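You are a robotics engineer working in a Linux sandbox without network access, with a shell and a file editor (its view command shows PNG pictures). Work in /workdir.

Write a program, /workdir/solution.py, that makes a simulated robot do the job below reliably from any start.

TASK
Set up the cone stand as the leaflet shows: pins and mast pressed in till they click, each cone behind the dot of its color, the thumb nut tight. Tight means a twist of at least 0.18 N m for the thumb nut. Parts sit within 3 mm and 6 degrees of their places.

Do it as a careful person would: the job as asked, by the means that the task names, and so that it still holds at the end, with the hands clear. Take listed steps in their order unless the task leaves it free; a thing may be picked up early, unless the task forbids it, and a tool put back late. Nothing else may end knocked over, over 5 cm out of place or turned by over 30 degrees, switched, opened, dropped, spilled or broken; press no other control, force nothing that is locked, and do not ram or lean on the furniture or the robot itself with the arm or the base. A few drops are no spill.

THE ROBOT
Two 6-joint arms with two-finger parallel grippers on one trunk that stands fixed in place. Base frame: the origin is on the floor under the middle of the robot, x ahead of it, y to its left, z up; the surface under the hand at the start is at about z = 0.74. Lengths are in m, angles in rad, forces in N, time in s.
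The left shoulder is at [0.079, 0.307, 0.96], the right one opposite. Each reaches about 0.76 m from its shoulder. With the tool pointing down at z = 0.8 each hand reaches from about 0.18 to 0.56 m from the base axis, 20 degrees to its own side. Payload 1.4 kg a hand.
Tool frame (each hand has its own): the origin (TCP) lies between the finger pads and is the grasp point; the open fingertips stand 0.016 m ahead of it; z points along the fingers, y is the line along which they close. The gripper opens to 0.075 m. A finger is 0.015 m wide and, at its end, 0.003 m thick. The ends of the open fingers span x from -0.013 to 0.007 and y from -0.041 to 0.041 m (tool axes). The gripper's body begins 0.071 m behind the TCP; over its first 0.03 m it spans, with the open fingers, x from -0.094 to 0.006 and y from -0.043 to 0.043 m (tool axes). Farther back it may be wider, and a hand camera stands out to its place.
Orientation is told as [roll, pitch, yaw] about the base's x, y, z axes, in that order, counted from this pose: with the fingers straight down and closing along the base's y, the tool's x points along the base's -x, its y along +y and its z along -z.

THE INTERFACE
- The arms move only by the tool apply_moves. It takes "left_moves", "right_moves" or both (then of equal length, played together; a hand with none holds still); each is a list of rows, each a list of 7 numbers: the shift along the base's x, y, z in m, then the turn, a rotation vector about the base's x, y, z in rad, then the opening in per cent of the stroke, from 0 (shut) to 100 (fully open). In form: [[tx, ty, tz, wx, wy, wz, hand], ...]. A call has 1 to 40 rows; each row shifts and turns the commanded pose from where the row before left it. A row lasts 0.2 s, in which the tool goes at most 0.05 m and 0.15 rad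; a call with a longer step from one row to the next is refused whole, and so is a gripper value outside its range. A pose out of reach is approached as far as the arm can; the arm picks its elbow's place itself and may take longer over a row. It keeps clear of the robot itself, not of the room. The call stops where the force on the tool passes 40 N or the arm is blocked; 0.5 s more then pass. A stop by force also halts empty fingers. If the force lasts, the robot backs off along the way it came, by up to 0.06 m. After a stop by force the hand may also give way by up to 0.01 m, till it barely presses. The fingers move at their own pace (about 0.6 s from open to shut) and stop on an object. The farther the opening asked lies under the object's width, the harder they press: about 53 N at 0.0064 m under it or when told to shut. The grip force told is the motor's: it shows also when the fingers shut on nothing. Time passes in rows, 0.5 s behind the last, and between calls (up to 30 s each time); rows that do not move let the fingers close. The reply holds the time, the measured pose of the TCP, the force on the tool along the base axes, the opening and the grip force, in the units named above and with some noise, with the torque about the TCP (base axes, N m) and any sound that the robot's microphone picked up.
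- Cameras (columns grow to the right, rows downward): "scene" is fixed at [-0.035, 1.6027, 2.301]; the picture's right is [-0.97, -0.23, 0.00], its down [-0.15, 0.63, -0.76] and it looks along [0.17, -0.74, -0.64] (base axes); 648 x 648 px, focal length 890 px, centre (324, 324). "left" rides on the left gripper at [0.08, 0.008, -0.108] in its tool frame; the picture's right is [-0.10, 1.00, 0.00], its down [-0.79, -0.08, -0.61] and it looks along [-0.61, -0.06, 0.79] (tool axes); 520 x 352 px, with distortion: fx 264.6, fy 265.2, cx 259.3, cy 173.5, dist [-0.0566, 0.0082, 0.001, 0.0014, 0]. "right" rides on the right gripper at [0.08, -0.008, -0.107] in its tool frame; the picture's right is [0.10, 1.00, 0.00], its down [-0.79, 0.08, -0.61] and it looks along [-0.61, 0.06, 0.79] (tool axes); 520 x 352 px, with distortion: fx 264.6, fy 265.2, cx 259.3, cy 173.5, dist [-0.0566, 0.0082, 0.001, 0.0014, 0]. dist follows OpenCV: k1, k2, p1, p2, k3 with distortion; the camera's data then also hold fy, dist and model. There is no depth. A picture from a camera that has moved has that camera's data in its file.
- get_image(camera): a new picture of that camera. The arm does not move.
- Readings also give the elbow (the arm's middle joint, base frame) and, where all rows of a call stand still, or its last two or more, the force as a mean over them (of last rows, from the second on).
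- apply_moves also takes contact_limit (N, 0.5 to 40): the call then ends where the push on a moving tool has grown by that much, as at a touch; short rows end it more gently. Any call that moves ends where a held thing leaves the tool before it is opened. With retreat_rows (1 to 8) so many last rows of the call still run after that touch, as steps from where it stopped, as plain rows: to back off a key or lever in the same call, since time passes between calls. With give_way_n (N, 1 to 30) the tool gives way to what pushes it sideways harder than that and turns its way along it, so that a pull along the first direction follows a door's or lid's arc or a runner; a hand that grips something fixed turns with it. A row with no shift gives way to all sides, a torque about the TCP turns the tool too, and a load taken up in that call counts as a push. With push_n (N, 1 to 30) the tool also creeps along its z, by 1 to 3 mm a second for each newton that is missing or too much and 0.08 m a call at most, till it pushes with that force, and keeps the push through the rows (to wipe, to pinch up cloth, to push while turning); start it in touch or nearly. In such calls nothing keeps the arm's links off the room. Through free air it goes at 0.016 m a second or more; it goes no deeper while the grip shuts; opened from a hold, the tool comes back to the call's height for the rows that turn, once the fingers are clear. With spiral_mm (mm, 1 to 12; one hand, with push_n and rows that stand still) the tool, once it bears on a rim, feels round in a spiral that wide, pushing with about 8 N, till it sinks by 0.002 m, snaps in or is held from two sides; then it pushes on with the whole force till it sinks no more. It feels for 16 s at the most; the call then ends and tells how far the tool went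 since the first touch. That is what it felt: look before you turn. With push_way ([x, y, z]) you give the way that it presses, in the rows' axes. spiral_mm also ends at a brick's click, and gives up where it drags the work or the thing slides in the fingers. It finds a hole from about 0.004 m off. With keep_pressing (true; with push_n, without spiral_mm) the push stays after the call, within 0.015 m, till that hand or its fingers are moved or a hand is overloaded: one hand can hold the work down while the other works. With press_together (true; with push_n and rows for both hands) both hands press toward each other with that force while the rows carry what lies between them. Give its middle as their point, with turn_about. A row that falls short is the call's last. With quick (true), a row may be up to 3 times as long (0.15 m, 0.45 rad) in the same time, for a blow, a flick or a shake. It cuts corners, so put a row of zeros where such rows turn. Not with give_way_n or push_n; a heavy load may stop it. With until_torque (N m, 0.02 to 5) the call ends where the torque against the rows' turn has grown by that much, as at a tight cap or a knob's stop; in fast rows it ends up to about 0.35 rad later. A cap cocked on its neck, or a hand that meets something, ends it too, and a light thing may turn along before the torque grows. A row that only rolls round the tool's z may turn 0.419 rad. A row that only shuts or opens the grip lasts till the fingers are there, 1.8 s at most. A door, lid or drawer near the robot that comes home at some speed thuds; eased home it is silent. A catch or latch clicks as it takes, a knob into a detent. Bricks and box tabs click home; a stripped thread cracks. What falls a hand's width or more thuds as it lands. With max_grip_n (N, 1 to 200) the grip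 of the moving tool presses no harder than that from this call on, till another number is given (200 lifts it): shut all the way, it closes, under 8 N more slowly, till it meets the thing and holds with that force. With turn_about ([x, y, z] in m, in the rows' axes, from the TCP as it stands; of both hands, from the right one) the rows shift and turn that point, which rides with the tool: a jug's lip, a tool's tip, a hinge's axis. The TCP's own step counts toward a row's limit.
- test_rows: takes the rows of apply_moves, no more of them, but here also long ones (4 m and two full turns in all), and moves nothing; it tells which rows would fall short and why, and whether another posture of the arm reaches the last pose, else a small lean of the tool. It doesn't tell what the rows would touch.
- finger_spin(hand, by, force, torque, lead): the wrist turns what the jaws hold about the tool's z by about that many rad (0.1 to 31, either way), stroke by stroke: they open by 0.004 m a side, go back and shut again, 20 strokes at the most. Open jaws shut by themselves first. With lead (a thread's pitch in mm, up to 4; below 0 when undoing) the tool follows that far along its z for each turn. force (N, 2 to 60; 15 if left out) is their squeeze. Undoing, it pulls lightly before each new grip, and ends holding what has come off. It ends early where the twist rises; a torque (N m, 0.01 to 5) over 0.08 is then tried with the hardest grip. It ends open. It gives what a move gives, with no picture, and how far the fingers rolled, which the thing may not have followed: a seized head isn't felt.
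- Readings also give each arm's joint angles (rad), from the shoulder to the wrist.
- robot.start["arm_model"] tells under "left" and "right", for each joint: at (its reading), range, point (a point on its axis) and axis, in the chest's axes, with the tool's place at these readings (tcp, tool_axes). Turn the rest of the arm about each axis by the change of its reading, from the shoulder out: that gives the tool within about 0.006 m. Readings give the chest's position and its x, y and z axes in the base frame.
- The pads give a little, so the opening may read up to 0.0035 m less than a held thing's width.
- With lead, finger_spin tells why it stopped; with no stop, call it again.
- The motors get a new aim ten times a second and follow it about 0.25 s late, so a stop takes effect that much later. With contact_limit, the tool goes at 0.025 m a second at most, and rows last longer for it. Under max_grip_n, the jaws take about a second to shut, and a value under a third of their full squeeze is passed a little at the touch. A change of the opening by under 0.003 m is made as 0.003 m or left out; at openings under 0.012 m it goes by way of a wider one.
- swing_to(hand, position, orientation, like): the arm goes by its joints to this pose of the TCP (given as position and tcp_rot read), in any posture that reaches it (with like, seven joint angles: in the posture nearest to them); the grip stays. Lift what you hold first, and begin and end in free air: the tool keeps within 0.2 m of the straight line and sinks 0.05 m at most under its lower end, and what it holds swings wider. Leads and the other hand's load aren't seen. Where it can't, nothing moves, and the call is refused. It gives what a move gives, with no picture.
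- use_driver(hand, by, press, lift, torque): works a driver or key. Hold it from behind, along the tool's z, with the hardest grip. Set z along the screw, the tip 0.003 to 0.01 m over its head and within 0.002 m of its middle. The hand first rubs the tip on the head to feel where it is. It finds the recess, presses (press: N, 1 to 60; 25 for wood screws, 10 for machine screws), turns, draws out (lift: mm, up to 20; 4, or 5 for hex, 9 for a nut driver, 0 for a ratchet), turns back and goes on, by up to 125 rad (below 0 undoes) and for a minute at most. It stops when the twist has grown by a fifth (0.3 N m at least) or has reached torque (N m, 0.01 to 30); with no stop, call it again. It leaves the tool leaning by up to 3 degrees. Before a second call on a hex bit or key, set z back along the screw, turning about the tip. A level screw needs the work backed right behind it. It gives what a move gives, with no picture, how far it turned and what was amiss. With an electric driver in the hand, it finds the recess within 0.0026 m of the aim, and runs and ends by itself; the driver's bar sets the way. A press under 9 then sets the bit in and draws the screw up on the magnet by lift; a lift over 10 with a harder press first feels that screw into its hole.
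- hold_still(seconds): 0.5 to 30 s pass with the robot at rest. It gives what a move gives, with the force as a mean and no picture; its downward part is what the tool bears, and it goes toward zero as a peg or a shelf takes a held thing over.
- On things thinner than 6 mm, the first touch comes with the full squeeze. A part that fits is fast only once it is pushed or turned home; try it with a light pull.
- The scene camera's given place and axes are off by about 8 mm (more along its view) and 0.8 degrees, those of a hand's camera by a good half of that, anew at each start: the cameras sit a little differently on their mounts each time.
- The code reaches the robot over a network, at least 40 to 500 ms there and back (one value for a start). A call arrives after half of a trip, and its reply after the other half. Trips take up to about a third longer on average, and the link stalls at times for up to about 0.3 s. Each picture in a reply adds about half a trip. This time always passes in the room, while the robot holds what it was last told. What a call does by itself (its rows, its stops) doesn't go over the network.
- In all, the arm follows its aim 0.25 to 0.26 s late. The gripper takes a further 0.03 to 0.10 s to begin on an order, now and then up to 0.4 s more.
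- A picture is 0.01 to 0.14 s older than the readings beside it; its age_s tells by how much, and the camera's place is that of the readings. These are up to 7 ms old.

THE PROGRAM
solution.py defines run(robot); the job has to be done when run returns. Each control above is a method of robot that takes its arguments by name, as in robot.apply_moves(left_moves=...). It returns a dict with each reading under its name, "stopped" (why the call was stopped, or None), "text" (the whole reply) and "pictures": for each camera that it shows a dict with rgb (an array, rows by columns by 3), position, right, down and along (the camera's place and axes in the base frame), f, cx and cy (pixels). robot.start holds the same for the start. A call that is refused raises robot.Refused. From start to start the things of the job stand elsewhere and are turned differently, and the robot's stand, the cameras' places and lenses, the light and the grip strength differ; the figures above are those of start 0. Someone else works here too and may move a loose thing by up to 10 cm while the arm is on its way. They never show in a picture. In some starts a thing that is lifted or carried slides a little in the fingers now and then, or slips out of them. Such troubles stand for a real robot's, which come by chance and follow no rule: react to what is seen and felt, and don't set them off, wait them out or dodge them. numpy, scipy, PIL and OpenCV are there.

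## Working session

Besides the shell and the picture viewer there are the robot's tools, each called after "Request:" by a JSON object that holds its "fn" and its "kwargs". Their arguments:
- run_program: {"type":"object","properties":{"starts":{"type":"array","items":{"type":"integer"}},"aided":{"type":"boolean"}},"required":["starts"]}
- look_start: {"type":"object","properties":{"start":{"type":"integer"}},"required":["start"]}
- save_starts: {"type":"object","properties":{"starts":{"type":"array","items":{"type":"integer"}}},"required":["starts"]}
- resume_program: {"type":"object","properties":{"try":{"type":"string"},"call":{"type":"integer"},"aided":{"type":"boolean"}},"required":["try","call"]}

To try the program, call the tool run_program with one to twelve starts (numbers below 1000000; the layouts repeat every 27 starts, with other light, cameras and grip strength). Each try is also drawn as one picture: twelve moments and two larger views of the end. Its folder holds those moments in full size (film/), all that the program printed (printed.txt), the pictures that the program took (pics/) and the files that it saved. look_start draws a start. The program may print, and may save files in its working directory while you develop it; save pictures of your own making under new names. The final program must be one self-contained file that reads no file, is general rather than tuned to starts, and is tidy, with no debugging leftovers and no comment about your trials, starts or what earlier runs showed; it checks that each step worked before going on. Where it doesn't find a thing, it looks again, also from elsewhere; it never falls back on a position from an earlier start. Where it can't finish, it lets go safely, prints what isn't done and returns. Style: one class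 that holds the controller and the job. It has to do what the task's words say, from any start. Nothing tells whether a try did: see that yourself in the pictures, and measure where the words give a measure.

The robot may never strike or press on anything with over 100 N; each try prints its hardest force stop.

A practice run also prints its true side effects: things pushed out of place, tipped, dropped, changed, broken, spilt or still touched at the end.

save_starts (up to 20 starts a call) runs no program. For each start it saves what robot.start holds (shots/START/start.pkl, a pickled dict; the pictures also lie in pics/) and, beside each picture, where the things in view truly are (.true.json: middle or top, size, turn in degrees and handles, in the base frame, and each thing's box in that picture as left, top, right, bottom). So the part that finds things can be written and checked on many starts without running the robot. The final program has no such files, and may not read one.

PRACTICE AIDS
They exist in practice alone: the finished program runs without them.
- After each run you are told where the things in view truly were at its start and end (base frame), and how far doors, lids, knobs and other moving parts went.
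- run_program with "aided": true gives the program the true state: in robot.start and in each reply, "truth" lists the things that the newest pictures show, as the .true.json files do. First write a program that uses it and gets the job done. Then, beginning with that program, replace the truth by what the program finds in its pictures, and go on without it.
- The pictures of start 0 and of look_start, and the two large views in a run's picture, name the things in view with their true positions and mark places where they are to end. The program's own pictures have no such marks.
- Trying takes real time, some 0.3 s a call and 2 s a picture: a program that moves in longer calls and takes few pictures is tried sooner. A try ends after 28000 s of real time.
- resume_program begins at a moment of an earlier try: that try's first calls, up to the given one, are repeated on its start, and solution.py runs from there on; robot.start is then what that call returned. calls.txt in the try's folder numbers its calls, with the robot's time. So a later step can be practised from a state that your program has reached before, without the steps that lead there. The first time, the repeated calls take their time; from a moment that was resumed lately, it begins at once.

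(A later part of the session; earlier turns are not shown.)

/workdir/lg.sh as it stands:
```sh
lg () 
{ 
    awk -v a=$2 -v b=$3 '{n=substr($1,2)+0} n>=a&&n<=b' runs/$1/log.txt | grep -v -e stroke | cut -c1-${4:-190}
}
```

```bash
cd /workdir; cat src/d_ctl.py
```

```text
# ------------------------------------------------------------------------------- controller

TRUNK = [block(shift(0.08), 0.083, 0.46, 0.0, 0.78, 0.856), block(shift(-0.04), 0, 0, 0.07, 0.85, 1.6),
         *[block(shift(0.06, y), 0, 0, 0.06, 0.85, 1.0) for y in (-0.3, 0.3)]]
CHEST = np.array(list(itertools.product(np.linspace(0, 0.165, 12), np.linspace(-0.46, 0.46, 47), (0.78, 0.858))))
ROW_SHIFT, ROW_TURN = 0.038, 0.115
SIGHT = np.array([-math.sin(19 * DEG), 0, math.cos(19 * DEG)])   # past the fingers, tool axes
# Views from above as the left hand takes them: x, y, yaw and lean (degrees).
HIGH_VIEWS = [(0.37, 0.12, -15, 20), (0.30, 0.05, -80, 6), (0.30, 0.25, -70, 6), (0.30, 0.44, -65, 6),
              (0.40, 0.30, 0, 24), (0.36, 0.47, 15, 16), (0.30, 0.36, 75, 6), (0.30, 0.17, 60, 6)]
MORE_VIEWS = [(0.28, 0.30, 0, 2), (0.29, 0.10, -30, 3), (0.28, 0.52, 60, 8), (0.42, 0.2, 50, 20),
              (0.42, 0.42, -45, 20), (0.33, 0.0, -10, 14)]
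GIVE = 0.35 * MM        # how far the readings sink for each newton that the hand presses with
ORDER = ('pin', 'holder', 'cone', 'mast', 'bar', 'nut')
PITCH, STIFF, TIGHT = 1 * MM, 0.12, 0.26    # of the nut's thread; twists where it bears and where it is tight
NUT_CLEAR = 3.5 * MM    # the hand follows the nut no farther down than this above its seat
PULSE = np.array([0.35, 0.7, 1, 1, 1, 0.5, 0])       # shares of a push, one a row
ATTEMPTS = 8
ROOMY, BARELY = 0.15, 0.01    # eases that are asked for as a rule, and as a last resort
TOOL_DOUBT = spread(*[1.2 * MM] * 3, *[0.004] * 3)   # what the calibration leaves open


class ConeStand:
    """Controls both arms and puts the stand together.  A step that fails raises RuntimeError."""

    def __init__(self, robot):
        self.robot = robot
        self.state = np.zeros(39)     # the errors of both arms, then the base's x, y and yaw
        self.doubt = block_diag(arm_doubt(-1), arm_doubt(1), np.eye(3))
        self.hands = [Record(name=name, side=side, span=slice(18 * k, 18 * k + 18), order=100.0,
                             load=None, mount=None, sample=None, cream=None, lag=JOINT_LAG, sag=np.zeros(6), adrift=False)
                      for k, (name, side) in enumerate((('left', -1), ('right', 1)))]
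        self.take_readings(robot.start)
        for hand in self.hands:
            hand.aim = hand.read
            hand.mount = inverse(hand.read) @ self.given_camera(robot.start['pictures'][hand.name])
        self.colours = None           # of the base's dots from left to right, once it is found
        self.base, self.rack = Part('base'), Part('rack')
        self.socket = Part('socket', parent=self.base, seat=pose(SOCKET * (1, 1, 0) + UP * BASE_TOP))
        self.mast = Part('mast', parent=self.rack, seat=RACK_SEATS['mast'][0])
        self.block, self.bar, self.nut = Part('block', parent=self.rack, seat=self.mast.seat), Part('bar'), Part('nut')
        self.parts = [self.base, self.socket, self.rack, self.block,
                      *[Part('pin', parent=self.rack, seat=seat) for seat in RACK_SEATS['pin']],
                      self.mast, *[Part('cone', colour) for colour in SPOTS if colour != 'dark'], self.bar,
                      *[Part('holder') for _ in range(4)], self.nut]
        self.ceiling = TABLE + 0.2    # all that is not yet surveyed is taken to be lower than this
        self.bare = self.tray = None  # maps of the ground
        self.clutter, self.rims = [], []
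        self.places = []
        self.least = ROOMY            # the least ease that a plan has to have
        self.failures = []            # hands and poses of grasps that have failed
        self.clicked, self.stops, self.pulls = False, 0, 0

    def note(self, *words):
        pass

    # ---- readings and commands

    def take_readings(self, reply):
        for hand in self.hands:
            rotation = Rotation.from_euler('xyz', reply[hand.name + '_tcp_rot']).as_matrix()
            hand.read = pose(reply[hand.name + '_position'], rotation @ FINGERS_DOWN)
            hand.q = np.delete(reply[hand.name + '_joint angles'], 2)
            hand.opening = reply[hand.name + '_opening']
            hand.force = np.array(reply[hand.name + '_ft_force'])
            hand.torque = np.array(reply[hand.name + '_ft_torque'])

    @staticmethod
    def given_camera(picture):
        axes = np.c_[picture['right'], picture['down'], picture['along']]
        return pose(picture['position'], Rotation.from_matrix(axes).as_matrix())

    def other(self, hand):
        return self.hands[hand is self.hands[0]]

    def tool(self, hand, q=None):
        """The tool's true pose, now or at given joint readings."""
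        return true_tool(hand.side, self.state[hand.span], hand.q if q is None else q)

    def joints(self, hand, tool):
        return read_joints(hand.side, self.state[hand.span], tool)

    def joints_for(self, hand, tool):
        q = self.joints(hand, tool)
        if joint_room(q) < -0.035:
            raise RuntimeError(f'a pose is out of the {hand.name} arm\'s reach')
        return q

    def send(self, hand, path, quick=False):
        """Commands a row for each set of joint angles, or more where the step would be too long.

        Returns why the arm was stopped, or None.
        """
        aims = [hand.aim]
        for q in path:
            step = gap(aims[-1], forward(hand.side, np.clip(q, JOINT_LOW + 0.003, JOINT_HIGH - 0.003))[0])
            count = int(max(norm(step[:3]) / 0.049, norm(step[3:]) / 0.148) / (3 if quick else 1)) + 1
            aims += [aims[-1] @ nudge(step * (k + 1) / count) for k in range(count)]
        rows = [[*(place_of(b) - place_of(a)).tolist(), *turn_of(b @ inverse(a)).tolist(), float(hand.order)]
                for a, b in zip(aims, aims[1:])]
        for first in range(0, len(rows), 40):
            stop = self.apply(hand, rows[first:first + 40], aims[min(first + 40, len(rows))], quick=quick)
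            if stop:
                return stop
        return None

    def apply(self, hand, rows, aim, **options):
        return self.digest(self.robot.apply_moves(**{hand.name + '_moves': rows}, **options), hand, aim)

    def digest(self, reply, hand, aim):
        """Takes in a move's reply, and returns why it was stopped or None.  A stop resets both arms' aims."""
        self.take_readings(reply)
        self.listen(reply)
        stops = max([self.stops, *map(int, re.findall(r'stops so far: (\d+)', reply['text']))])
        short = 'out of reach' in reply['text']
        hand.aim = aim
        for each in self.hands if reply['stopped'] or stops > self.stops else [hand] * short:
            each.aim, each.adrift = each.read, True
        self.stops = stops
        return reply['stopped'] or ('out of reach' if short else None)

    def listen(self, reply):
        """Keeps track of whether a part has clicked in, and not popped out again."""
        for row in reply['text'].split('\n'):
            for sound in re.findall('snap|click|pop', row) if row.startswith('heard') else ():
                self.clicked = sound != 'pop'

    def stay(self, hand, rows=1, **options):
        self.apply(hand, [[0.0] * 6 + [float(hand.order)]] * rows, hand.aim, **options)

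    def open_to(self, hand, width):
        """Opens the fingers; from a hold, the arm first ceases to strain against it."""
        if hand.order == 0:
            self.send(hand, [hand.q + hand.sag])
        hand.order = 100 * min(1.0, width / STROKE)
        self.stay(hand)

    def shut(self, hand, force):
        hand.order = 0.0
        self.stay(hand, 3, max_grip_n=force)

    def aimed_joints(self, hand):
        q = backward(hand.side, hand.aim)
        return hand.q if q is None else q

    def leg(self, hand, start, end, pace=1.0):
        """Joint angles, one set a row, along a straight line in joint space."""
        frames = [forward(hand.side, q)[0] for q in np.linspace(start, end, 9)]
        steps = np.array([gap(a, b) for a, b in zip(frames, frames[1:])])
        rows = 8 * max(norm(steps[:, :3]).max() / ROW_SHIFT, norm(steps[:, 3:]).max() / ROW_TURN)
        return list(np.linspace(start, end, int(rows / pace) + 2)[1:])

    def straight(self, hand, start, end, step):
        """Joint angles, one set a row, along a straight line of the tool."""
        move, twist = place_of(end) - place_of(start), turn_of(end @ inverse(start))
        count = int(max(norm(move) / step, norm(twist) / (3 * step))) + 1
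        return [self.joints_for(hand, pose(place_of(start) + share * move, turn(share * twist) @ start[:3, :3]))
                for share in np.linspace(0, 1, count + 1)[1:]]

    def droop(self, hand, q):
        """How far the joints hang behind their command, by the arm's own sag and by its load."""
        if hand.load is None:
            return hand.sag
        return hand.sag + lead_for(hand.side, q, place_of(forward(hand.side, q)[0]), UP * GRIPS[hand.load.kind].weight)

    def follow(self, hand, path, pushes=None, quick=False):
        """Takes the joints along a path, with the command ahead of them by their lag and their droop.

        Both are learnt in free air.  In touch with something, pushes gives each row's further lead.
        """
        lead, aims = np.clip(self.aimed_joints(hand) - hand.q - self.droop(hand, hand.q), -hand.lag, hand.lag), []
        for before, q in zip([hand.q] + path, path):
            lead = np.clip(lead + 8 * (q - before), -hand.lag, hand.lag)
            aims.append(q + lead + self.droop(hand, q))
        distance = norm(path[-1] - hand.q)
        stop = self.send(hand, aims if pushes is None else np.add(aims, pushes), quick)
        self.check_hold(hand)
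        if pushes is None:
            if stop:
                raise RuntimeError(f'the {hand.name} arm was stopped ({stop})')
            miss = np.clip(path[-1] - hand.q, -0.03, 0.03) * (abs(lead) == hand.lag)
            hand.sag = np.clip(hand.sag + (0.7 if distance > 0.4 else 0.5) * miss, -0.05, 0.05)
            hand.lag = np.clip(hand.lag + 0.1 * miss * np.sign(lead), 0.5 * JOINT_LAG, 1.6 * JOINT_LAG)

    def slide(self, hand, goal, step=0.012):
        """Moves the tool straight to a pose in free air."""
        self.follow(hand, self.straight(hand, self.tool(hand), goal, step))

    def stroke(self, hand, goal):
        """Lifts the tool and lowers it to a pose, every joint from the same side each time."""
        q, top = self.joints_for(hand, goal), shift(z=0.007) @ goal
        way = self.joints_for(hand, top) - q
        way = np.where(abs(way) > 0.004, np.sign(way), 1) * np.maximum(abs(way), 0.008)
        rise = shift(z=max(0.0, top[2, 3] - self.tool(hand)[2, 3])) @ self.tool(hand)
        self.follow(hand, self.straight(hand, self.tool(hand), rise, 0.006) + self.straight(hand, rise, top, 0.012)[:-1]
                    + [q + share * way for share in (1, 1, 0.6, 0.25, 0)])

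    def bear(self, hand, goal, point, forces, wiggle=0.0, quick=False):
        """Moves toward a pose while a point in the tool's frame pushes with one force a row."""
        path = self.straight(hand, self.tool(hand), goal, 0.006)
        path += path[-1:] * (len(forces) - len(path))
        forces = [forces[0]] * (len(path) - len(forces)) + list(forces)
        self.follow(hand, path, [lead_for(hand.side, path[-1], carry(goal, point), force)
                                 + wiggle * hand.lag * (1, 1, -1, 1, 1, 1) * (-1) ** k * (k < len(path) - 1)
                                 for k, force in enumerate(forces)], quick)

    # ---- paths

    def part_blocks(self, without=()):
        """All parts that are known and not held."""
        return [piece for part in self.parts if part.frame is not None and part.hand is None
                and part not in without for piece in blocks_of(part)]

    def blocks(self, without=()):
        return TRUNK + self.clutter + self.part_blocks(without)

    def gauge(self, hand, others=None):
        """A function that tells the room round an arm at given joint angles.

        It counts the table, all known things, and the other arm now or at other joint angles.
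        """
        other = self.other(hand)
        others = [other.q] if others is None else others
        blocks = np.array(self.blocks() + [floor(self.ceiling)])
        body = np.vstack([self.balls(other, q) for q in others])
        limbs = np.vstack([limb_balls(other.side, q) for q in others])

        def room(q):
            balls = self.balls(hand, q)
            return min(clearance(balls, blocks), apart(balls, body), apart(limb_balls(hand.side, q), limbs))

        return room

    def balls(self, hand, q, opening=None, load=True):
        """Balls that fill the hand, its load and the forearm; the fingers come first."""
        errors = self.state[hand.span]
        flange, places, _ = forward(hand.side, q + joint_errors(errors, q))
        own = hand_balls(hand.opening if opening is None else opening)
        if load and hand.load is not None:
            own = np.vstack([own, balls_at(hand.load.grip, BALLS[hand.load.kind])])
        arm = np.c_[np.linspace(places[2], places[3], 5), np.full(5, 0.045)]
        return np.vstack([balls_at(flange @ nudge(errors[9:15]), own), arm]) + (*errors[15:], 0)

    def route(self, hand, start, goal):
        """Joint-space corners of a path that keeps clear of all known things, or None."""
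        room_at = self.gauge(hand)
        ends = [(self.balls(hand, q), room_at(q)) for q in (start, goal)]

        def travelled(a, b):
            return norm(a[:, :3] - b[:, :3]).max()

        def clear(a, b):
            count = int(travelled(self.balls(hand, a), self.balls(hand, b)) / 0.015) + 2
            for share in sorted(np.linspace(0, 1, count), key=lambda s: abs(s - 0.5)):
                balls = self.balls(hand, a + share * (b - a))
                need = min(0.025, *[room - 0.002 + 0.1 * travelled(balls, end) for end, room in ends])
                if room_at(a + share * (b - a)) < need:
                    return False
            return True

        def ways_out(q):
            tool = self.tool(hand, q)
            outward = unit((place_of(tool) - shoulder(hand.side)) * (1, 1, 0))
            corners = [self.joints(hand, pose(place_of(tool) + up * UP - back * outward,
                                              turn(lean * np.cross(outward, UP)) @ tool[:3, :3]))
                       for up in (0.04, 0.09, 0.15, 0.22) for back in (-0.06, 0.0, 0.05, 0.12)
                       for lean in (0.0, 0.4)]
            return [q] + [c for c in corners if joint_room(c) > 0.03 and clear(q, c)]

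        if clear(start, goal):
            return [goal]
        pairs = [(a, b) for ups in [ways_out(goal)] for a in ways_out(start) for b in ups]
        for a, b in sorted(pairs, key=lambda p: norm(p[0] - start) + norm(p[1] - p[0]) + norm(goal - p[1])):
            if clear(a, b):
                return [q for q in (a, b) if q is not start and q is not goal] + [goal]
        return None

    def travel(self, hand, goal):
        """Takes the tool to a pose through free air, by way of its rest if there is no shorter path."""
        end, rest = self.joints_for(hand, goal), self.joints_for(hand, rest_pose(hand.side))
        corners, path = self.route(hand, hand.q, end), []
        if corners is None:
            legs = self.route(hand, hand.q, rest), self.route(hand, rest, end)
            if None in legs:
                raise RuntimeError(f'no clear path for the {hand.name} arm')
            corners = legs[0] + legs[1]
        for a, b in zip([hand.q] + corners, corners):
            path += self.leg(hand, a, b, 0.85 if hand.load else 1.0) + [b]
        self.follow(hand, path)
        if hand.adrift:
            self.anchor(hand, end)

    def anchor(self, hand, q):
        """After a stop the commanded pose is only roughly known.  In free air, this sets it anew."""
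        aim = forward(hand.side, q + self.droop(hand, q) - hand.sag)[0]
        angles = Rotation.from_matrix(aim[:3, :3] @ FINGERS_DOWN).as_euler('xyz')
        try:
            reply = self.robot.swing_to(hand=hand.name, position=place_of(aim).tolist(), orientation=angles.tolist(),
                                        like=np.insert(q, 2, 0).tolist())
        except self.robot.Refused:
            return
        hand.sag, hand.adrift = np.zeros(6), False
        self.digest(reply, hand, aim)

    def park(self, hand):
        """Takes a hand out of the way, and opens it if it is empty."""
        if norm(place_of(self.tool(hand) - rest_pose(hand.side))) > 0.04:
            self.travel(hand, rest_pose(hand.side))
        if hand.load is None and hand.order < 100:
            self.open_to(hand, STROKE)

    # ---- cameras and calibration

    def look(self, hand):
        """A picture of a hand's camera, with the chest and the grippers marked as hiding what is behind them."""
        reply = self.robot.get_image(camera=hand.name)
        self.listen(reply)
        shot = make_shot(reply['pictures'][hand.name], self.tool(hand) @ hand.mount)
        other = self.other(hand)
        shot.hand, shot.q, shot.opening, shot.other = hand, hand.q, hand.opening, (other, other.q, other.opening)
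        self.mark_gripper(shot)
        return shot

    def mark_gripper(self, shot):
        shot.camera = self.tool(shot.hand, shot.q) @ shot.hand.mount
        shot.hidden[:] = 0
        chest = carry(inverse(shot.camera), CHEST)
        ahead = abs(chest[:, :2]).max(1) < 1.6 * chest[:, 2]
        if ahead.any():
            cover(shot.hidden, shot, CHEST[ahead])
        for hand, q, opening in ((shot.hand, shot.q, shot.opening), shot.other):
            for piece in gripper_pieces(opening):
                corners = carry(self.tool(hand, q), piece)
                if hand is shot.hand or carry(inverse(shot.camera), corners)[:, 2].min() > 0.03:
                    cover(shot.hidden, shot, corners)

    def tie_camera(self, shot):
        """Finds the open fingers in a picture and so the camera's place on the hand."""
        hand, outline = shot.hand, finger_outline(shot.hand.side)
        view = shot, np.zeros_like(shot.hidden)
        start = best_shift([view], [self.tool(hand, shot.q)], outline, grid(MM, 0.015, 0.015, 0.015))
        fit = fit_outline(view, outline, start, spread(*[0.005] * 3, *[0.006] * 3))
        if fit.share > 0.7:
            hand.mount, hand.sample = inverse(fit.frame) @ shot.camera, shot
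            self.mark_gripper(shot)

    def put(self, part, frame):
        """Notes where a part is, and with it all that sits in it."""
        part.frame = frame
        if frame is not None:
            part.last = place_of(frame)
        for child in self.parts:
            if child.parent is part:
                self.put(child, None if frame is None else frame @ child.seat)

    def lodge(self, part, place, height):
        """Notes that a part rests at a place, so far above its seat."""
        part.parent, part.seat = place.parent, place.seat @ shift(z=height)
        self.put(part, place_frame(place) @ shift(z=height))

    def forget(self, part):
        """Notes that a part, or the rack that holds it, is not where it was."""
        if part.parent is self.rack:
            part = self.rack
        self.put(part, part.frame)
        self.put(part, None)
        part.parent = part.place = None
        part.done = False

    def masked(self, shot, subject=None):
        """The shot's mask with the known parts added that may hide the subject (None: any)."""
        hidden, eye = shot.hidden.copy(), place_of(shot.camera)
        loose = subject is not None and not subject.hand and subject.parent in (None, self.rack)
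        for part in self.parts:
            if part.frame is None or part is subject or part in (self.base, self.socket) and not loose:
                continue
            frame = self.tool(part.hand) @ part.grip if part.hand else part.frame
            corners = carry(frame, HULLS[part.kind])
            if subject is not None and not part.hand and part.parent is not subject and (
                    corners[:, 2].max() < subject.frame[2, 3] + 0.008 or part is subject.parent
                    or norm(frame[:2, 3] - eye[:2]) > norm(subject.frame[:2, 3] - eye[:2]) - 0.01):
                continue
            if carry(inverse(shot.camera), corners)[:, 2].min() > 0.01:
                cover(hidden, shot, corners, 3)
        return hidden

    def see_base(self, shot):
        """The base's pose as this picture shows it, or None.  It also improves the calibration."""
        view, fit = (shot, self.masked(shot)), None
        if self.colours:
            start = best_shift([view], [self.base.frame], base_outline, grid(MM, 0.008, 0.008, 0))
            fit = fit_outline(view, base_outline, start, spread(0.004, 0.004, 0.002, 0.006, 0.006, 0.02))
        if fit is None or fit.share < 0.75 or fit.hits < 60:
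            found = find_base(shot, self.colours)
            if found is None:
                return None
            if self.colours is None:
                self.state[-3:] = *found.frame[:2, 3], heading(found.frame)
            fit = fit_outline(view, base_outline, found.frame, spread(*[0.008] * 3, *[0.03] * 3))
            if fit.share < 0.65 or fit.hits < 60:
                return None
            self.colours = found.colours
        seen = inverse(shot.camera) @ fit.frame
        self.learn(shot, seen, fit.doubt)
        self.mark_gripper(shot)
        pixels = project(shot, carry(shot.camera @ seen, PLAIN))
        plain = in_view(shot, pixels, view[1])
        if plain.sum() > 8:
            cream = np.median(sample(shot.smooth, pixels)[plain], 0)
            shot.hand.cream = cream if shot.hand.cream is None else 0.8 * shot.hand.cream + 0.2 * cream
        return shot.camera @ seen

    def learn(self, shot, seen, noise):
        """Kalman update of the arm's errors and the base's place from one sight of the base."""
        hand = shot.hand

        def miss(state):
            camera = true_tool(hand.side, state[hand.span], shot.q) @ hand.mount
            return gap(seen, inverse(camera) @ on_table(*state[-3:]))

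        lever = transport(inverse(hand.mount @ seen))
        noise = 3 * noise + lever @ spread(*[0.7 * MM] * 3, *[0.003] * 3) @ lever.T
        for drift in (0.1 * MM, 0.05):
            doubt = self.doubt + spread(*[0] * 36, drift, drift, 5 * drift)
            state = self.state
            for _ in range(3):
                off = miss(state)
                slopes = np.array([miss(state + 1e-5 * axis) - off for axis in np.eye(39)]).T / 1e-5
                surprise = off + slopes @ (self.state - state)
                weight = np.linalg.inv(slopes @ doubt @ slopes.T + noise)
                gain = doubt @ slopes.T @ weight
                state = self.state - gain @ surprise
            if surprise @ weight @ surprise < 25:
                self.state, self.doubt = state, doubt - gain @ slopes @ doubt
                break
        self.put(self.base, on_table(*self.state[-3:]))

    def view_poses(self, hand, target, distances, leans, turns, others=None):
        """Clear and reachable tool poses whose camera sees the target past the fingers."""
        room_at, away = self.gauge(hand, others), target - shoulder(hand.side)
        for distance, lean, angle in itertools.product(distances, leans, turns):
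            tool = hand_pose(target, math.atan2(away[1], away[0]) + angle * DEG, lean * DEG)
            tool = tool @ pose(-place_of(hand.mount) - distance * SIGHT)
            q = self.joints(hand, tool)
            if joint_room(q) > 0.06 and room_at(q) > 0.025:
                yield tool

    def foresee(self, hand, tool, others):
        """A shot from a pose, only to tell what the fingers and the other hand at given joint angles would hide."""
        shot, other = copy.copy(hand.sample), self.other(hand)
        shot.hand, shot.q, shot.opening, shot.other = hand, self.joints(hand, tool), STROKE, (other, others, other.opening)
        shot.hidden = shot.hidden.copy()
        self.mark_gripper(shot)
        return shot

    def high_view(self, hand, x, y, yaw, lean):
        """A picture from above everything; y and yaw are given as for the left hand."""
        self.travel(hand, hand_pose((x, -hand.side * y, 1.0), -hand.side * yaw * DEG, lean * DEG))
        return self.look(hand)

    def seek_base(self, hand):
        """Looks for the base from above; at first this also ties the camera to the open fingers."""
        self.park(self.other(hand))
        for view in ((0.34, 0.1, -20, 12), (0.28, 0.1, -20, 2), (0.37, 0.1, -20, 24), (0.35, 0.0, -20, 16),
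                     (0.27, 0.0, -10, 8), (0.3, 0.2, -45, 10)):
            shot = self.high_view(hand, *view)
            if hand.sample is None:
                self.tie_camera(shot)
            if hand.sample and self.see_base(shot) is not None:
                return
        raise RuntimeError(f'the {hand.name} camera does not find the base')

    def calibrate(self, hand, distances, count):
        """Looks at the base from several sides, and returns the shots."""
        views = [(tool, self.joints(hand, tool)) for tool in self.view_poses(
            hand, carry(self.base.frame, (-0.01, 0, BASE_TOP)), distances, (-5, 8, 20, 32), range(-60, 61, 20))]
        shots, used = [], []
        while views and len(shots) < count and len(used) < 2 * count:
            used.append(hand.q)
            self.travel(hand, max(views, key=lambda view: norm(np.array(used) - view[1]).min())[0])
            shot = self.look(hand)
            if self.see_base(shot) is not None:
                shots.append(shot)
        return shots
```

```bash
cd /workdir; cat src/e_see.py
```

```text
    # ---- finding the parts

    def survey(self):
        """Calibrates both arms, maps the ground and finds all parts."""
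        for hand in self.hands:
            self.slide(hand, shift(z=1.01 - self.tool(hand)[2, 3]) @ self.tool(hand), 0.03)
        shots = []
        for hand in self.hands:
            self.seek_base(hand)
            shots += self.calibrate(hand, (0.36, 0.42, 0.48), 3)
            for view in HIGH_VIEWS:
                shots.append(self.high_view(hand, *view))
                self.see_base(shots[-1])
        self.study(shots)
        self.find_lost()
        self.places, self.ceiling = self.all_places(), TRAY
        for hand in self.hands[::-1]:
            self.park(self.other(hand))
            self.calibrate(hand, (0.2, 0.25), 3)

    def study(self, shots):
        for shot in shots:
            self.mark_gripper(shot)
        for part in self.lost():
            self.identify(part, shots)
        colours = ground_colours([(shot, self.masked(shot)) for shot in shots])
        trays, self.bare, self.tray = ground_map(colours, self.base.frame)
        self.rims = [floor(TABLE - 0.01)] + [rim for tray in trays for rim in rim_blocks(tray)]
        self.clutter = clutter_blocks(self.bare | self.tray, self.base.frame[0, 3] + 0.12)

    def lost(self):
        return [part for part in self.parts if part.frame is None and part.parent is None]

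    def find_lost(self):
        """Looks from above for the parts whose places are not known, nearest views first."""
        if not self.lost():
            return
        near, shots = self.lost()[0].last, []

        def distance(hand, view):
            x, y, yaw, lean = view
            ahead = 0.35 * math.tan((lean + 19) * DEG) - 0.1
            return math.hypot(x + ahead * math.cos(yaw * DEG) - near[0],
                              y + ahead * math.sin(yaw * DEG) + hand.side * near[1])

        for hand, view in sorted(itertools.product(self.hands, HIGH_VIEWS + MORE_VIEWS),
                                 key=lambda pair: distance(*pair))[:16]:
            self.park(self.other(hand))
            shots.append(self.high_view(hand, *view))
            if len(shots) % 2 == 0:
                for part in self.lost():
                    self.identify(part, shots[-6:])
                if not self.lost():
                    return
        raise RuntimeError(f'the {self.lost()[0].kind} is not found')

    def identify(self, part, shots):
        """Searches some shots for a lost part: on the whole table and, once it was handled, in the seats for it."""
        views, places, best, last = [(shot, self.masked(shot)) for shot in shots], [], (0.5, None, None), part.last
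        if part.moves:
            places = [place for place in self.free_places(part.kind) if place.colour == part.colour] + self.rack_places(part)
        if part.kind in SECTIONS:
            frames = likely_places(views, part.kind, part.colour or SECTIONS[part.kind][0], 4)
            places += [new_place(part.kind, None, frame) for frame in frames]
        for place in places:
            if best[0] < 0.75 and (place.parent is None or place.parent.frame is not None):
                part.parent, part.frame = place.parent, place_frame(place)
                fit = self.fit_resting(part, shots, 0.012 if place.parent is None else 0.002)
                if fit is not None and (share := fit.share - 0.15 * (place.parent is not None)) > best[0]:
                    best = share, place, fit.frame
        part.parent, part.frame, part.last = None, None, last
        _, place, frame = best
        if place is not None and place.parent is None:
            self.put(part, frame)
        elif place is not None:
            self.lodge(part, place, place.free)
            part.place = None if place.parent is self.rack else place

    def rack_places(self, part):
        """The rack's empty seats for a part."""
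        taken = [place_of(other.seat) for other in self.parts if other.kind == part.kind and other.parent is self.rack]
        return [new_place(part.kind, self.rack, seat, SUNK[part.kind, 'rack'], 0, 8, 1, 1.0)
                for seat in RACK_SEATS.get(part.kind, ()) if all(norm(place_of(seat) - other) > 0.02 for other in taken)]

    def fit_resting(self, part, shots, reach):
        """Fits a part that is not held in its three best shots; None if none shows enough of it."""
        outline = outline_of(part)
        views = [(shot, self.masked(shot, part)) for shot in shots]
        sights = [sight_of(*view, outline, part.frame) for view in views]
        views = [views[k] for k in np.argsort(sights)[-3:] if sights[k] > max(12, 0.3 * max(sights))]
        if not views:
            return None
        tilt = 0.15 if part.parent is None and part.kind in ('holder', 'bar', 'nut') else 0.015
        middle = shift(z=SHAPES[part.kind][-1][-1] * MM / 2)
        starts = [part.frame @ middle @ pose(rotation=turn((0, roll, 0))) @ inverse(middle)
                  for roll in ((0, -0.4, 0.4) if part.kind == 'bar' and part.parent is None else (0,))]
        offsets = grid(max(0.7 * MM, reach / 10), reach, reach, 0)
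        doubt = spread(*np.minimum((0.005, 0.005, 0.003), 0.7 * reach), tilt, tilt, 0.06 if part.parent is None else 0.002)
        return max((fuse([match(view, outline, start, offsets, doubt) for view in views]) for start in starts),
                   key=lambda fit: fit.share)

    def relocate(self, part, shot, reach):
        """Refits a part near where it was, and tells whether it is there; None if it is hidden.

        A slim part shows its distance badly, so what it stands in is fitted first.
        """
        if part.parent is self.rack and part.kind in RACK_SEATS:
            stand = self.block if part is self.mast else self.rack
            fit = self.fit_resting(stand, [shot], reach)
            self.note(fit.share if fit else 0)
            if fit is not None and fit.share > 0.5:
                self.put(self.rack, fit.frame @ inverse(stand.frame) @ self.rack.frame)
                reach = 0.0015
        fit = self.fit_resting(part, [shot], reach)
        if fit is None:
            return None
        if fit.share > 0.45 and not part.place:
            self.put(part, fit.frame)
        return bool(fit.share > 0.45)

    def check_surroundings(self, shot):
        """Raises if a loose part that should show in a shot has been moved."""
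        moved = []
        for part in self.parts:
            if part.kind not in SECTIONS or part.frame is None or part.parent or part.hand:
                continue
            if not 0.03 < carry(inverse(shot.camera), place_of(part.frame))[2] < 0.35:
                continue
            _, pixels, normals, _ = trace(shot, part.frame, outline_of(part))
            pixels = pixels - 5 * normals
            seen = in_view(shot, pixels, self.masked(shot, part))
            if seen.sum() > 25 and seen.mean() > 0.4:
                tinted = sample(tint_mask(shot, part.colour or SECTIONS[part.kind][0]), pixels)[seen].mean()
                if tinted < 0.35 and self.relocate(part, shot, 0.012) is False:
                    moved.append(part)
        for part in moved:
            self.forget(part)
        if moved:
            raise RuntimeError(f'the {moved[0].kind} has been moved')

    # ---- measuring a held part

    def landmarks(self, shot, subject, lever):
        """Sights of the base and of the other parts fixed to it; lever(frame) gives their levers."""
        sights = [sighting(shot, self.masked(shot), base_outline, self.base.frame, lever(self.base.frame))]
        done = [part for part in self.parts if part.done]
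        for part in [self.socket] + done:
            covered = any(other.kind == 'cone' and norm(other.frame[:2, 3] - part.frame[:2, 3]) < 0.01 for other in done)
            if part.kind in ('socket', 'pin', 'mast', 'bar') and part is not subject and not covered:
                sights.append(sighting(shot, self.masked(shot, part), outline_of(part), part.frame, lever(part.frame)))
        return [sight for sight in sights if sight_of(shot, sight.hidden, sight.outline, sight.frame) > 1]

    def fit_against_stand(self, part, frame, doubt, shots, outline):
        """Fits a part along with the stand in some shots, whose cameras are each a little off.

        The unknowns are six-vectors: the part's move, then each shot's tool's error.  A held part
        shares the error of the last shot, which is its own hand's.
        """
        count, tools = len(shots), [self.tool(shot.hand, shot.q) for shot in shots]

        def lever(index, at, by):
            return np.kron(np.eye(count + 1)[index], transport(inverse(at) @ by))

        own = lever(0, frame, frame)
        whole = own + lever(count, frame, tools[-1]) if part.hand else own
        sights, marks = [], []
        for k, (shot, tool) in enumerate(zip(shots, tools), 1):
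            hidden = shot.hidden if shot.hand is part.hand else self.masked(shot, part)
            sights.append(sighting(shot, hidden, outline, frame, whole - lever(k, frame, tool)))
            marks += self.landmarks(shot, part, lambda at: -lever(k, at, tool))
        step, after = adjust(sights + marks, block_diag(doubt, *[TOOL_DOUBT] * count))
        return Record(frame=frame @ nudge(whole @ step), step=step[:6], doubt=after[:6, :6], marks=marks,
                      shares=[sight.share for sight in sights if sight.count > 12] or [0.0])

    def fit_held(self, part, shots, outline):
        """Fits a held part where it was held, and also seeks it as having slid or turned in the fingers."""
        tool, lever, slim = self.tool(part.hand), transport(inverse(part.hold)), part.kind in RACK_SEATS
        roll, pitch = (0.01, 0.03) if slim else (0.04, 0.05)
        loose = lever @ spread(0.002, 0.001, 0.003, roll, pitch, roll) @ lever.T
        start = tool @ part.hold
        fit = self.fit_against_stand(part, start, loose if part.doubt is None else part.doubt + 0.1 * loose, shots, outline)
        if slim or min(fit.shares) < 0.8:
            holds = [part.hold] + [hold for hold in part.holds if norm(gap(hold, part.hold)[3:]) > 6 * DEG]
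            frames = [tool @ pose(rotation=turn((0, angle * DEG, 0))) @ hold for hold in holds for angle in range(-24, 25, 2)]
            axis = fit.frame[:3, 2]
            offsets = np.array([aside * np.cross(tool[:3, 1], axis) + along * axis for aside in range(-6, 7)
                                for along in np.arange(-45 if slim else -18, 18.1, 1.5)]) * MM
            views = [(shot, shot.hidden if shot.hand is part.hand else self.masked(shot, part)) for shot in shots]
            slid = best_shift(views, frames, outline, offsets)
            wide = self.fit_against_stand(part, slid, loose, shots, outline)
            self.note('   wide', np.round(fit.shares, 2).tolist(), np.round(wide.shares, 2).tolist(), gap(fit.frame, wide.frame) * ((1000,) * 3 + (57,) * 3))
            margin = 0.04 if slim and gap(fit.frame, wide.frame)[2] < -8 * MM else 0.1
            if np.mean(wide.shares) > np.mean(fit.shares) + margin:
                fit, start = wide, slid
        if max(fit.shares) > 0.6:
            part.hold = inverse(tool) @ start @ nudge(fit.step)
            part.doubt = 2 * fit.doubt if len(shots) > 1 else part.doubt
        return fit

    def measure(self, part, place=None, lookouts=(), most=1):
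        """Measures a held part against its place, with its own camera and from the nearest lookouts."""
        hand, witness, shots, sunk = part.hand, self.other(part.hand), [], -1
        for lookout in sorted(lookouts, key=lambda tool: norm(gap(self.tool(witness), tool)))[:most]:
            if norm(gap(self.tool(witness), lookout)[:3]) > 0.02:
                self.travel(witness, lookout)
            shots.append(self.look(witness))
        self.check_hold(hand)
        shots.append(self.look(hand))
        if place is not None and place.parent is not None:
            for shot in shots:
                self.see_base(shot)
            for shot in shots:
                self.mark_gripper(shot)
            if part.kind in RACK_SEATS:
                sunk = place.entry - self.height(part, place)
        part.frame = self.tool(hand) @ part.grip
        fit = self.fit_held(part, shots, outline_of(part, sunk))
        count, hits = sum(mark.count for mark in fit.marks), sum(mark.hits for mark in fit.marks)
        self.note('measure', part.kind, np.round(fit.shares, 2).tolist(), f'marks {hits}/{count}', 'grip', gap(part.frame, fit.frame) * ((1000,) * 3 + (57,) * 3))
        if place is not None and place.parent is not None and count > 60 and hits < 0.4 * count:
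            raise RuntimeError('the stand does not show where it was')
        if max(fit.shares) < 0.4:
            raise RuntimeError(f'the {part.kind} does not show in the fingers')
        part.frame, part.grip = fit.frame, inverse(self.tool(hand)) @ fit.frame

    def lookouts(self, part, place, seated):
        """Poses for the other hand from which its camera sees a held part, its place and the base; and their worth."""
        if not place.lookouts:
            return [], math.inf
        hand, witness = part.hand, self.other(part.hand)
        meeting = carry(place_frame(place), UP * place.entry)
        target = meeting - UP * min(0.08, 0.45 * max(0.0, meeting[2] - TABLE - 0.09))
        hover = self.joints_for(hand, shift(z=place.entry + 3 * MM) @ seated)
        arm = [hover] + [q for tool in (shift(z=place.entry + 0.035) @ seated, seated, seated @ shift(z=-0.05))
                         if (q := self.joints(hand, tool)) is not None]
        blocks = self.part_blocks([self.base, self.socket, place.parent, self.mast])
        balls, options = self.balls(hand, hover, load=part is self.bar), []
        for tool in self.view_poses(witness, target, (0.19, 0.23, 0.27, 0.32, 0.38), (5, 17, 28, 38, 46),
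                                    range(-90, 91, 10), arm):
            eye = place_of(tool @ witness.mount)
            ray = np.c_[np.linspace(target, eye, 36)[2:29], np.zeros(27)]
            if min(clearance(ray, blocks), apart(ray, balls)) > 0.004:
                way, shot = unit(eye - meeting), self.foresee(witness, tool, hover)
                base, held = (in_view(shot, trace(shot, *subject)[1]) for subject in (
                    (self.base.frame, base_outline), (self.tool(hand, hover) @ part.grip, OUTLINES[part.kind])))
                shown = 0.2 * (base.mean() + held.mean()) + 0.4 * min(1.0, held.sum() / 25)
                options.append(Record(tool=tool, way=way, cost=norm(eye - meeting) + 0.3 * way[2] - shown))
        own = [carry(self.tool(hand, hover), place_of(hand.mount)) - meeting] * (place.lookouts == 1)

        def worth(chosen):
            ways = [math.atan2(way[1], way[0]) for way in own + [option.way for option in chosen]]
            crossing = abs(math.sin(ways[0] - ways[1])) if len(ways) == 2 else 0.0
            return min(0.8, crossing) - sum(option.cost for option in chosen)

        while True:
            best = max(itertools.combinations(options, min(place.lookouts, len(options))), key=worth)
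            barred = [option.way for option in best
                      if self.route(witness, witness.q, self.joints(witness, option.tool)) is None]
            if not barred:
                return [option.tool for option in best], worth(best)
            options = [option for option in options if norm(option.way - barred[0]) > 0.1]
```

```bash
cd /workdir; . lg.sh; lg 032_start119 0 66 200 | grep -v '>>' ; lg 032_start119 334 460 330
```

```text
[65 t134] base [384.1 -29.4 740. ] yaw -1.5 tilt 0.0 ['yellow', 'green', 'red', 'blue']
[65 t134]   base  [384.1 -29.4 740. ] yaw -1.5 tilt 0.0
[65 t134]   socket  [427.1 -30.5 761. ] yaw -1.5 tilt 0.0
[65 t134]   rack  [384.9 287.  743.1] yaw -0.2 tilt 0.1
[65 t134]   block  [465.  316.7 743.3] yaw -0.2 tilt 0.1
[65 t134]   pin  [385.2 377.  747.3] yaw -0.2 tilt 0.1
[65 t134]   pin  [385.  317.  747.2] yaw -0.2 tilt 0.1
[65 t134]   pin  [384.8 257.  747.1] yaw -0.2 tilt 0.1
[65 t134]   pin  [384.6 197.  747. ] yaw -0.2 tilt 0.1
[65 t134]   mast  [465.  316.7 743.3] yaw -0.2 tilt 0.1
[65 t134]   cone yellow [ 462.4 -428.2  747.4] yaw -90.8 tilt 1.0
[65 t134]   cone green [ 353.3 -286.6  747.4] yaw -89.7 tilt 0.6
[65 t134]   cone red [ 351.  -405.2  746.5] yaw -90.6 tilt 0.5
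[65 t134]   cone blue [ 455.3 -293.4  748. ] yaw -90.4 tilt 0.5
[65 t134]   bar  [ 265.  -346.3  746.6] yaw 0.1 tilt 2.0
[65 t134]   holder  [238.9  -4.7 741.7] yaw -90.1 tilt 0.6
[65 t134]   holder  [345.4 478.2 742. ] yaw -89.8 tilt 0.8
[65 t134]   holder  [206.3 268.2 743.4] yaw -89.8 tilt 8.0
[65 t134]   holder  [320.3 323.2 745.7] yaw -90.0 tilt 0.6
[65 t134]   nut  [468.9 225.2 745.1] yaw -89.9 tilt 0.3
[65 t134] checkpoint 01_pin call 65 cpu 22
[65 t134] GRASP pin  left az 0 lean 25 follow 1 roll 0 past 0 ease 0.99 [384.8 257.  747.1] yaw -0.2 tilt 0.1
[337 t654] confirm holder [0.8, 0.83] [ 0.3  0.6 -0.3 -1.   0.3 -0.6]
[337 t654]   placed True 
[337 t654] checkpoint 08_holder call 337 cpu 158
[337 t654] GRASP holder  right az 255 lean 54 follow 1 roll -24 past -9 ease 0.01 [206.3 268.2 743.4] yaw -89.8 tilt 8.0
[342 t684]   fit sight holder 0.91 d [ 6.2 -0.5  3. ] z 746.4 tilt 9.8
[344 t686]   fit sight holder 0.88 d [-2.2  0.7  0.8] z 747.3 tilt 9.7
[345 t688]    >> right hand out of reach, approached as far as the arm can: row 3 (row 3: the arm would meet the robot's body; short by 0.006 m and 0.0 rad)
[345 t688] TROUBLE RuntimeError('the right arm was stopped (out of reach)') ['fit_next:2325', 'take:1930', 'hold:1920', 'grasp:2474', 'grasp:1902', 'slide:1107', 'follow:1100']
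[345 t688] recover
[355 t710] GRASP holder  right az 255 lean 54 follow 1 roll -24 past -9 ease 0.01 [210.2 268.4 747.3] yaw -90.9 tilt 9.7
[359 t731]   fit sight holder 0.93 d [-0.1  0.1 -0.6] z 746.7 tilt 10.2
[361 t733]   fit sight holder 0.79 d [ 1.3 -1.4  0.4] z 747.1 tilt 9.4
[362 t735]    >> right hand out of reach, approached as far as the arm can: row 3 (row 3: the arm would meet the robot's body; short by 0.004 m and 0.0 rad)
[362 t735] TROUBLE RuntimeError('the right arm was stopped (out of reach)') ['fit_next:2325', 'take:1930', 'hold:1920', 'grasp:2474', 'grasp:1902', 'slide:1107', 'follow:1100']
[362 t735] recover
[372 t756] GRASP holder  right az 225 lean 50 follow 0 roll 0 past -9 ease 0.05 [211.5 267.2 747.1] yaw -90.2 tilt 9.4
[376 t778]   fit sight holder 0.81 d [-1.5  1.3 -0.9] z 746.2 tilt 9.5
[376 t778] TROUBLE RuntimeError('there is no room to take the holder that way') ['fit_next:2325', 'take:1930', 'hold:1920', 'grasp:2474', 'grasp:1899', 'sight:1977']
[376 t778] recover
[385 t796] GRASP holder  right az 255 lean 54 follow 1 roll -24 past -9 ease 0.00 [210.  268.4 746.2] yaw -93.1 tilt 9.5
[389 t817]   fit sight holder 0.84 d [-0.2  0.2  0.6] z 746.8 tilt 9.6
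[391 t819]   fit sight holder 0.84 d [ 1.9 -0.8  0.7] z 747.5 tilt 9.5
[392 t820]    >> right hand out of reach, approached as far as the arm can: row 3 (row 3: the arm would meet the robot's body; short by 0.008 m and 0.017 rad)
[392 t820] TROUBLE RuntimeError('the right arm was stopped (out of reach)') ['fit_next:2325', 'take:1930', 'hold:1920', 'grasp:2474', 'grasp:1902', 'slide:1107', 'follow:1100']
[392 t820] recover
[402 t842] GRASP holder  right az 255 lean 54 follow 1 roll -24 past -9 ease 0.00 [211.7 267.8 747.5] yaw -92.4 tilt 9.5
[406 t863]   fit sight holder 0.89 d [-2.5  0.7 -0.9] z 746.6 tilt 9.7
[408 t866]   fit sight holder 0.80 d [ 1.3 -0.8 -0.2] z 746.3 tilt 10.0
[409 t868]    >> right hand out of reach, approached as far as the arm can: row 4 (row 4: the arm would meet the robot's body; short by 0.01 m and 0.0 rad)
[409 t868] TROUBLE RuntimeError('the right arm was stopped (out of reach)') ['fit_next:2325', 'take:1930', 'hold:1920', 'grasp:2474', 'grasp:1902', 'slide:1107', 'follow:1100']
[409 t868] recover
[419 t889] GRASP holder  right az 255 lean 50 follow 1 roll -24 past -9 ease 0.00 [210.5 267.8 746.3] yaw -89.2 tilt 10.0
[423 t910]   fit sight holder 0.92 d [-1.5  0.7 -0.5] z 745.9 tilt 9.7
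[425 t912]   fit sight holder 0.85 d [ 0.3 -0.5  0.3] z 746.2 tilt 10.0
[426 t914]    >> right hand out of reach, approached as far as the arm can: row 2 (row 2: the arm would meet the robot's body; short by 0.004 m and 0.0 rad)
[426 t914] TROUBLE RuntimeError('the right arm was stopped (out of reach)') ['fit_next:2325', 'take:1930', 'hold:1920', 'grasp:2474', 'grasp:1902', 'slide:1107', 'follow:1100']
[426 t914] recover
[436 t936] GRASP holder  right az 255 lean 50 follow 1 roll -24 past -9 ease 0.00 [209.3 268.  746.2] yaw -88.4 tilt 10.0
[440 t956]   fit sight holder 0.93 d [0.  0.9 1.2] z 747.3 tilt 10.0
[442 t958]   fit sight holder 0.89 d [ 0.2 -0.7 -1.1] z 746.2 tilt 10.0
[442 t958] TROUBLE RuntimeError('there is no room to take the holder that way') ['fit_next:2325', 'take:1930', 'hold:1920', 'grasp:2474', 'grasp:1899', 'sight:1977']
[442 t958] recover
[450 t977] GRASP holder  left az 105 lean 3 follow 0 roll 0 past 0 ease 0.05 [209.6 268.2 746.2] yaw -84.5 tilt 10.0
[453 t995]   fit sight holder None
[454 t997]    >> left hand out of reach, approached as far as the arm can: row 1 (row 1: the arm would meet the robot's body; short by 0.007 m and 0.017 rad)
[454 t997] TROUBLE RuntimeError('the left arm was stopped (out of reach)') ['fit_next:2325', 'take:1930', 'hold:1920', 'grasp:2474', 'grasp:1902', 'slide:1107', 'follow:1100']
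[454 t997] checkpoint 09_holder call 454 cpu 243
```

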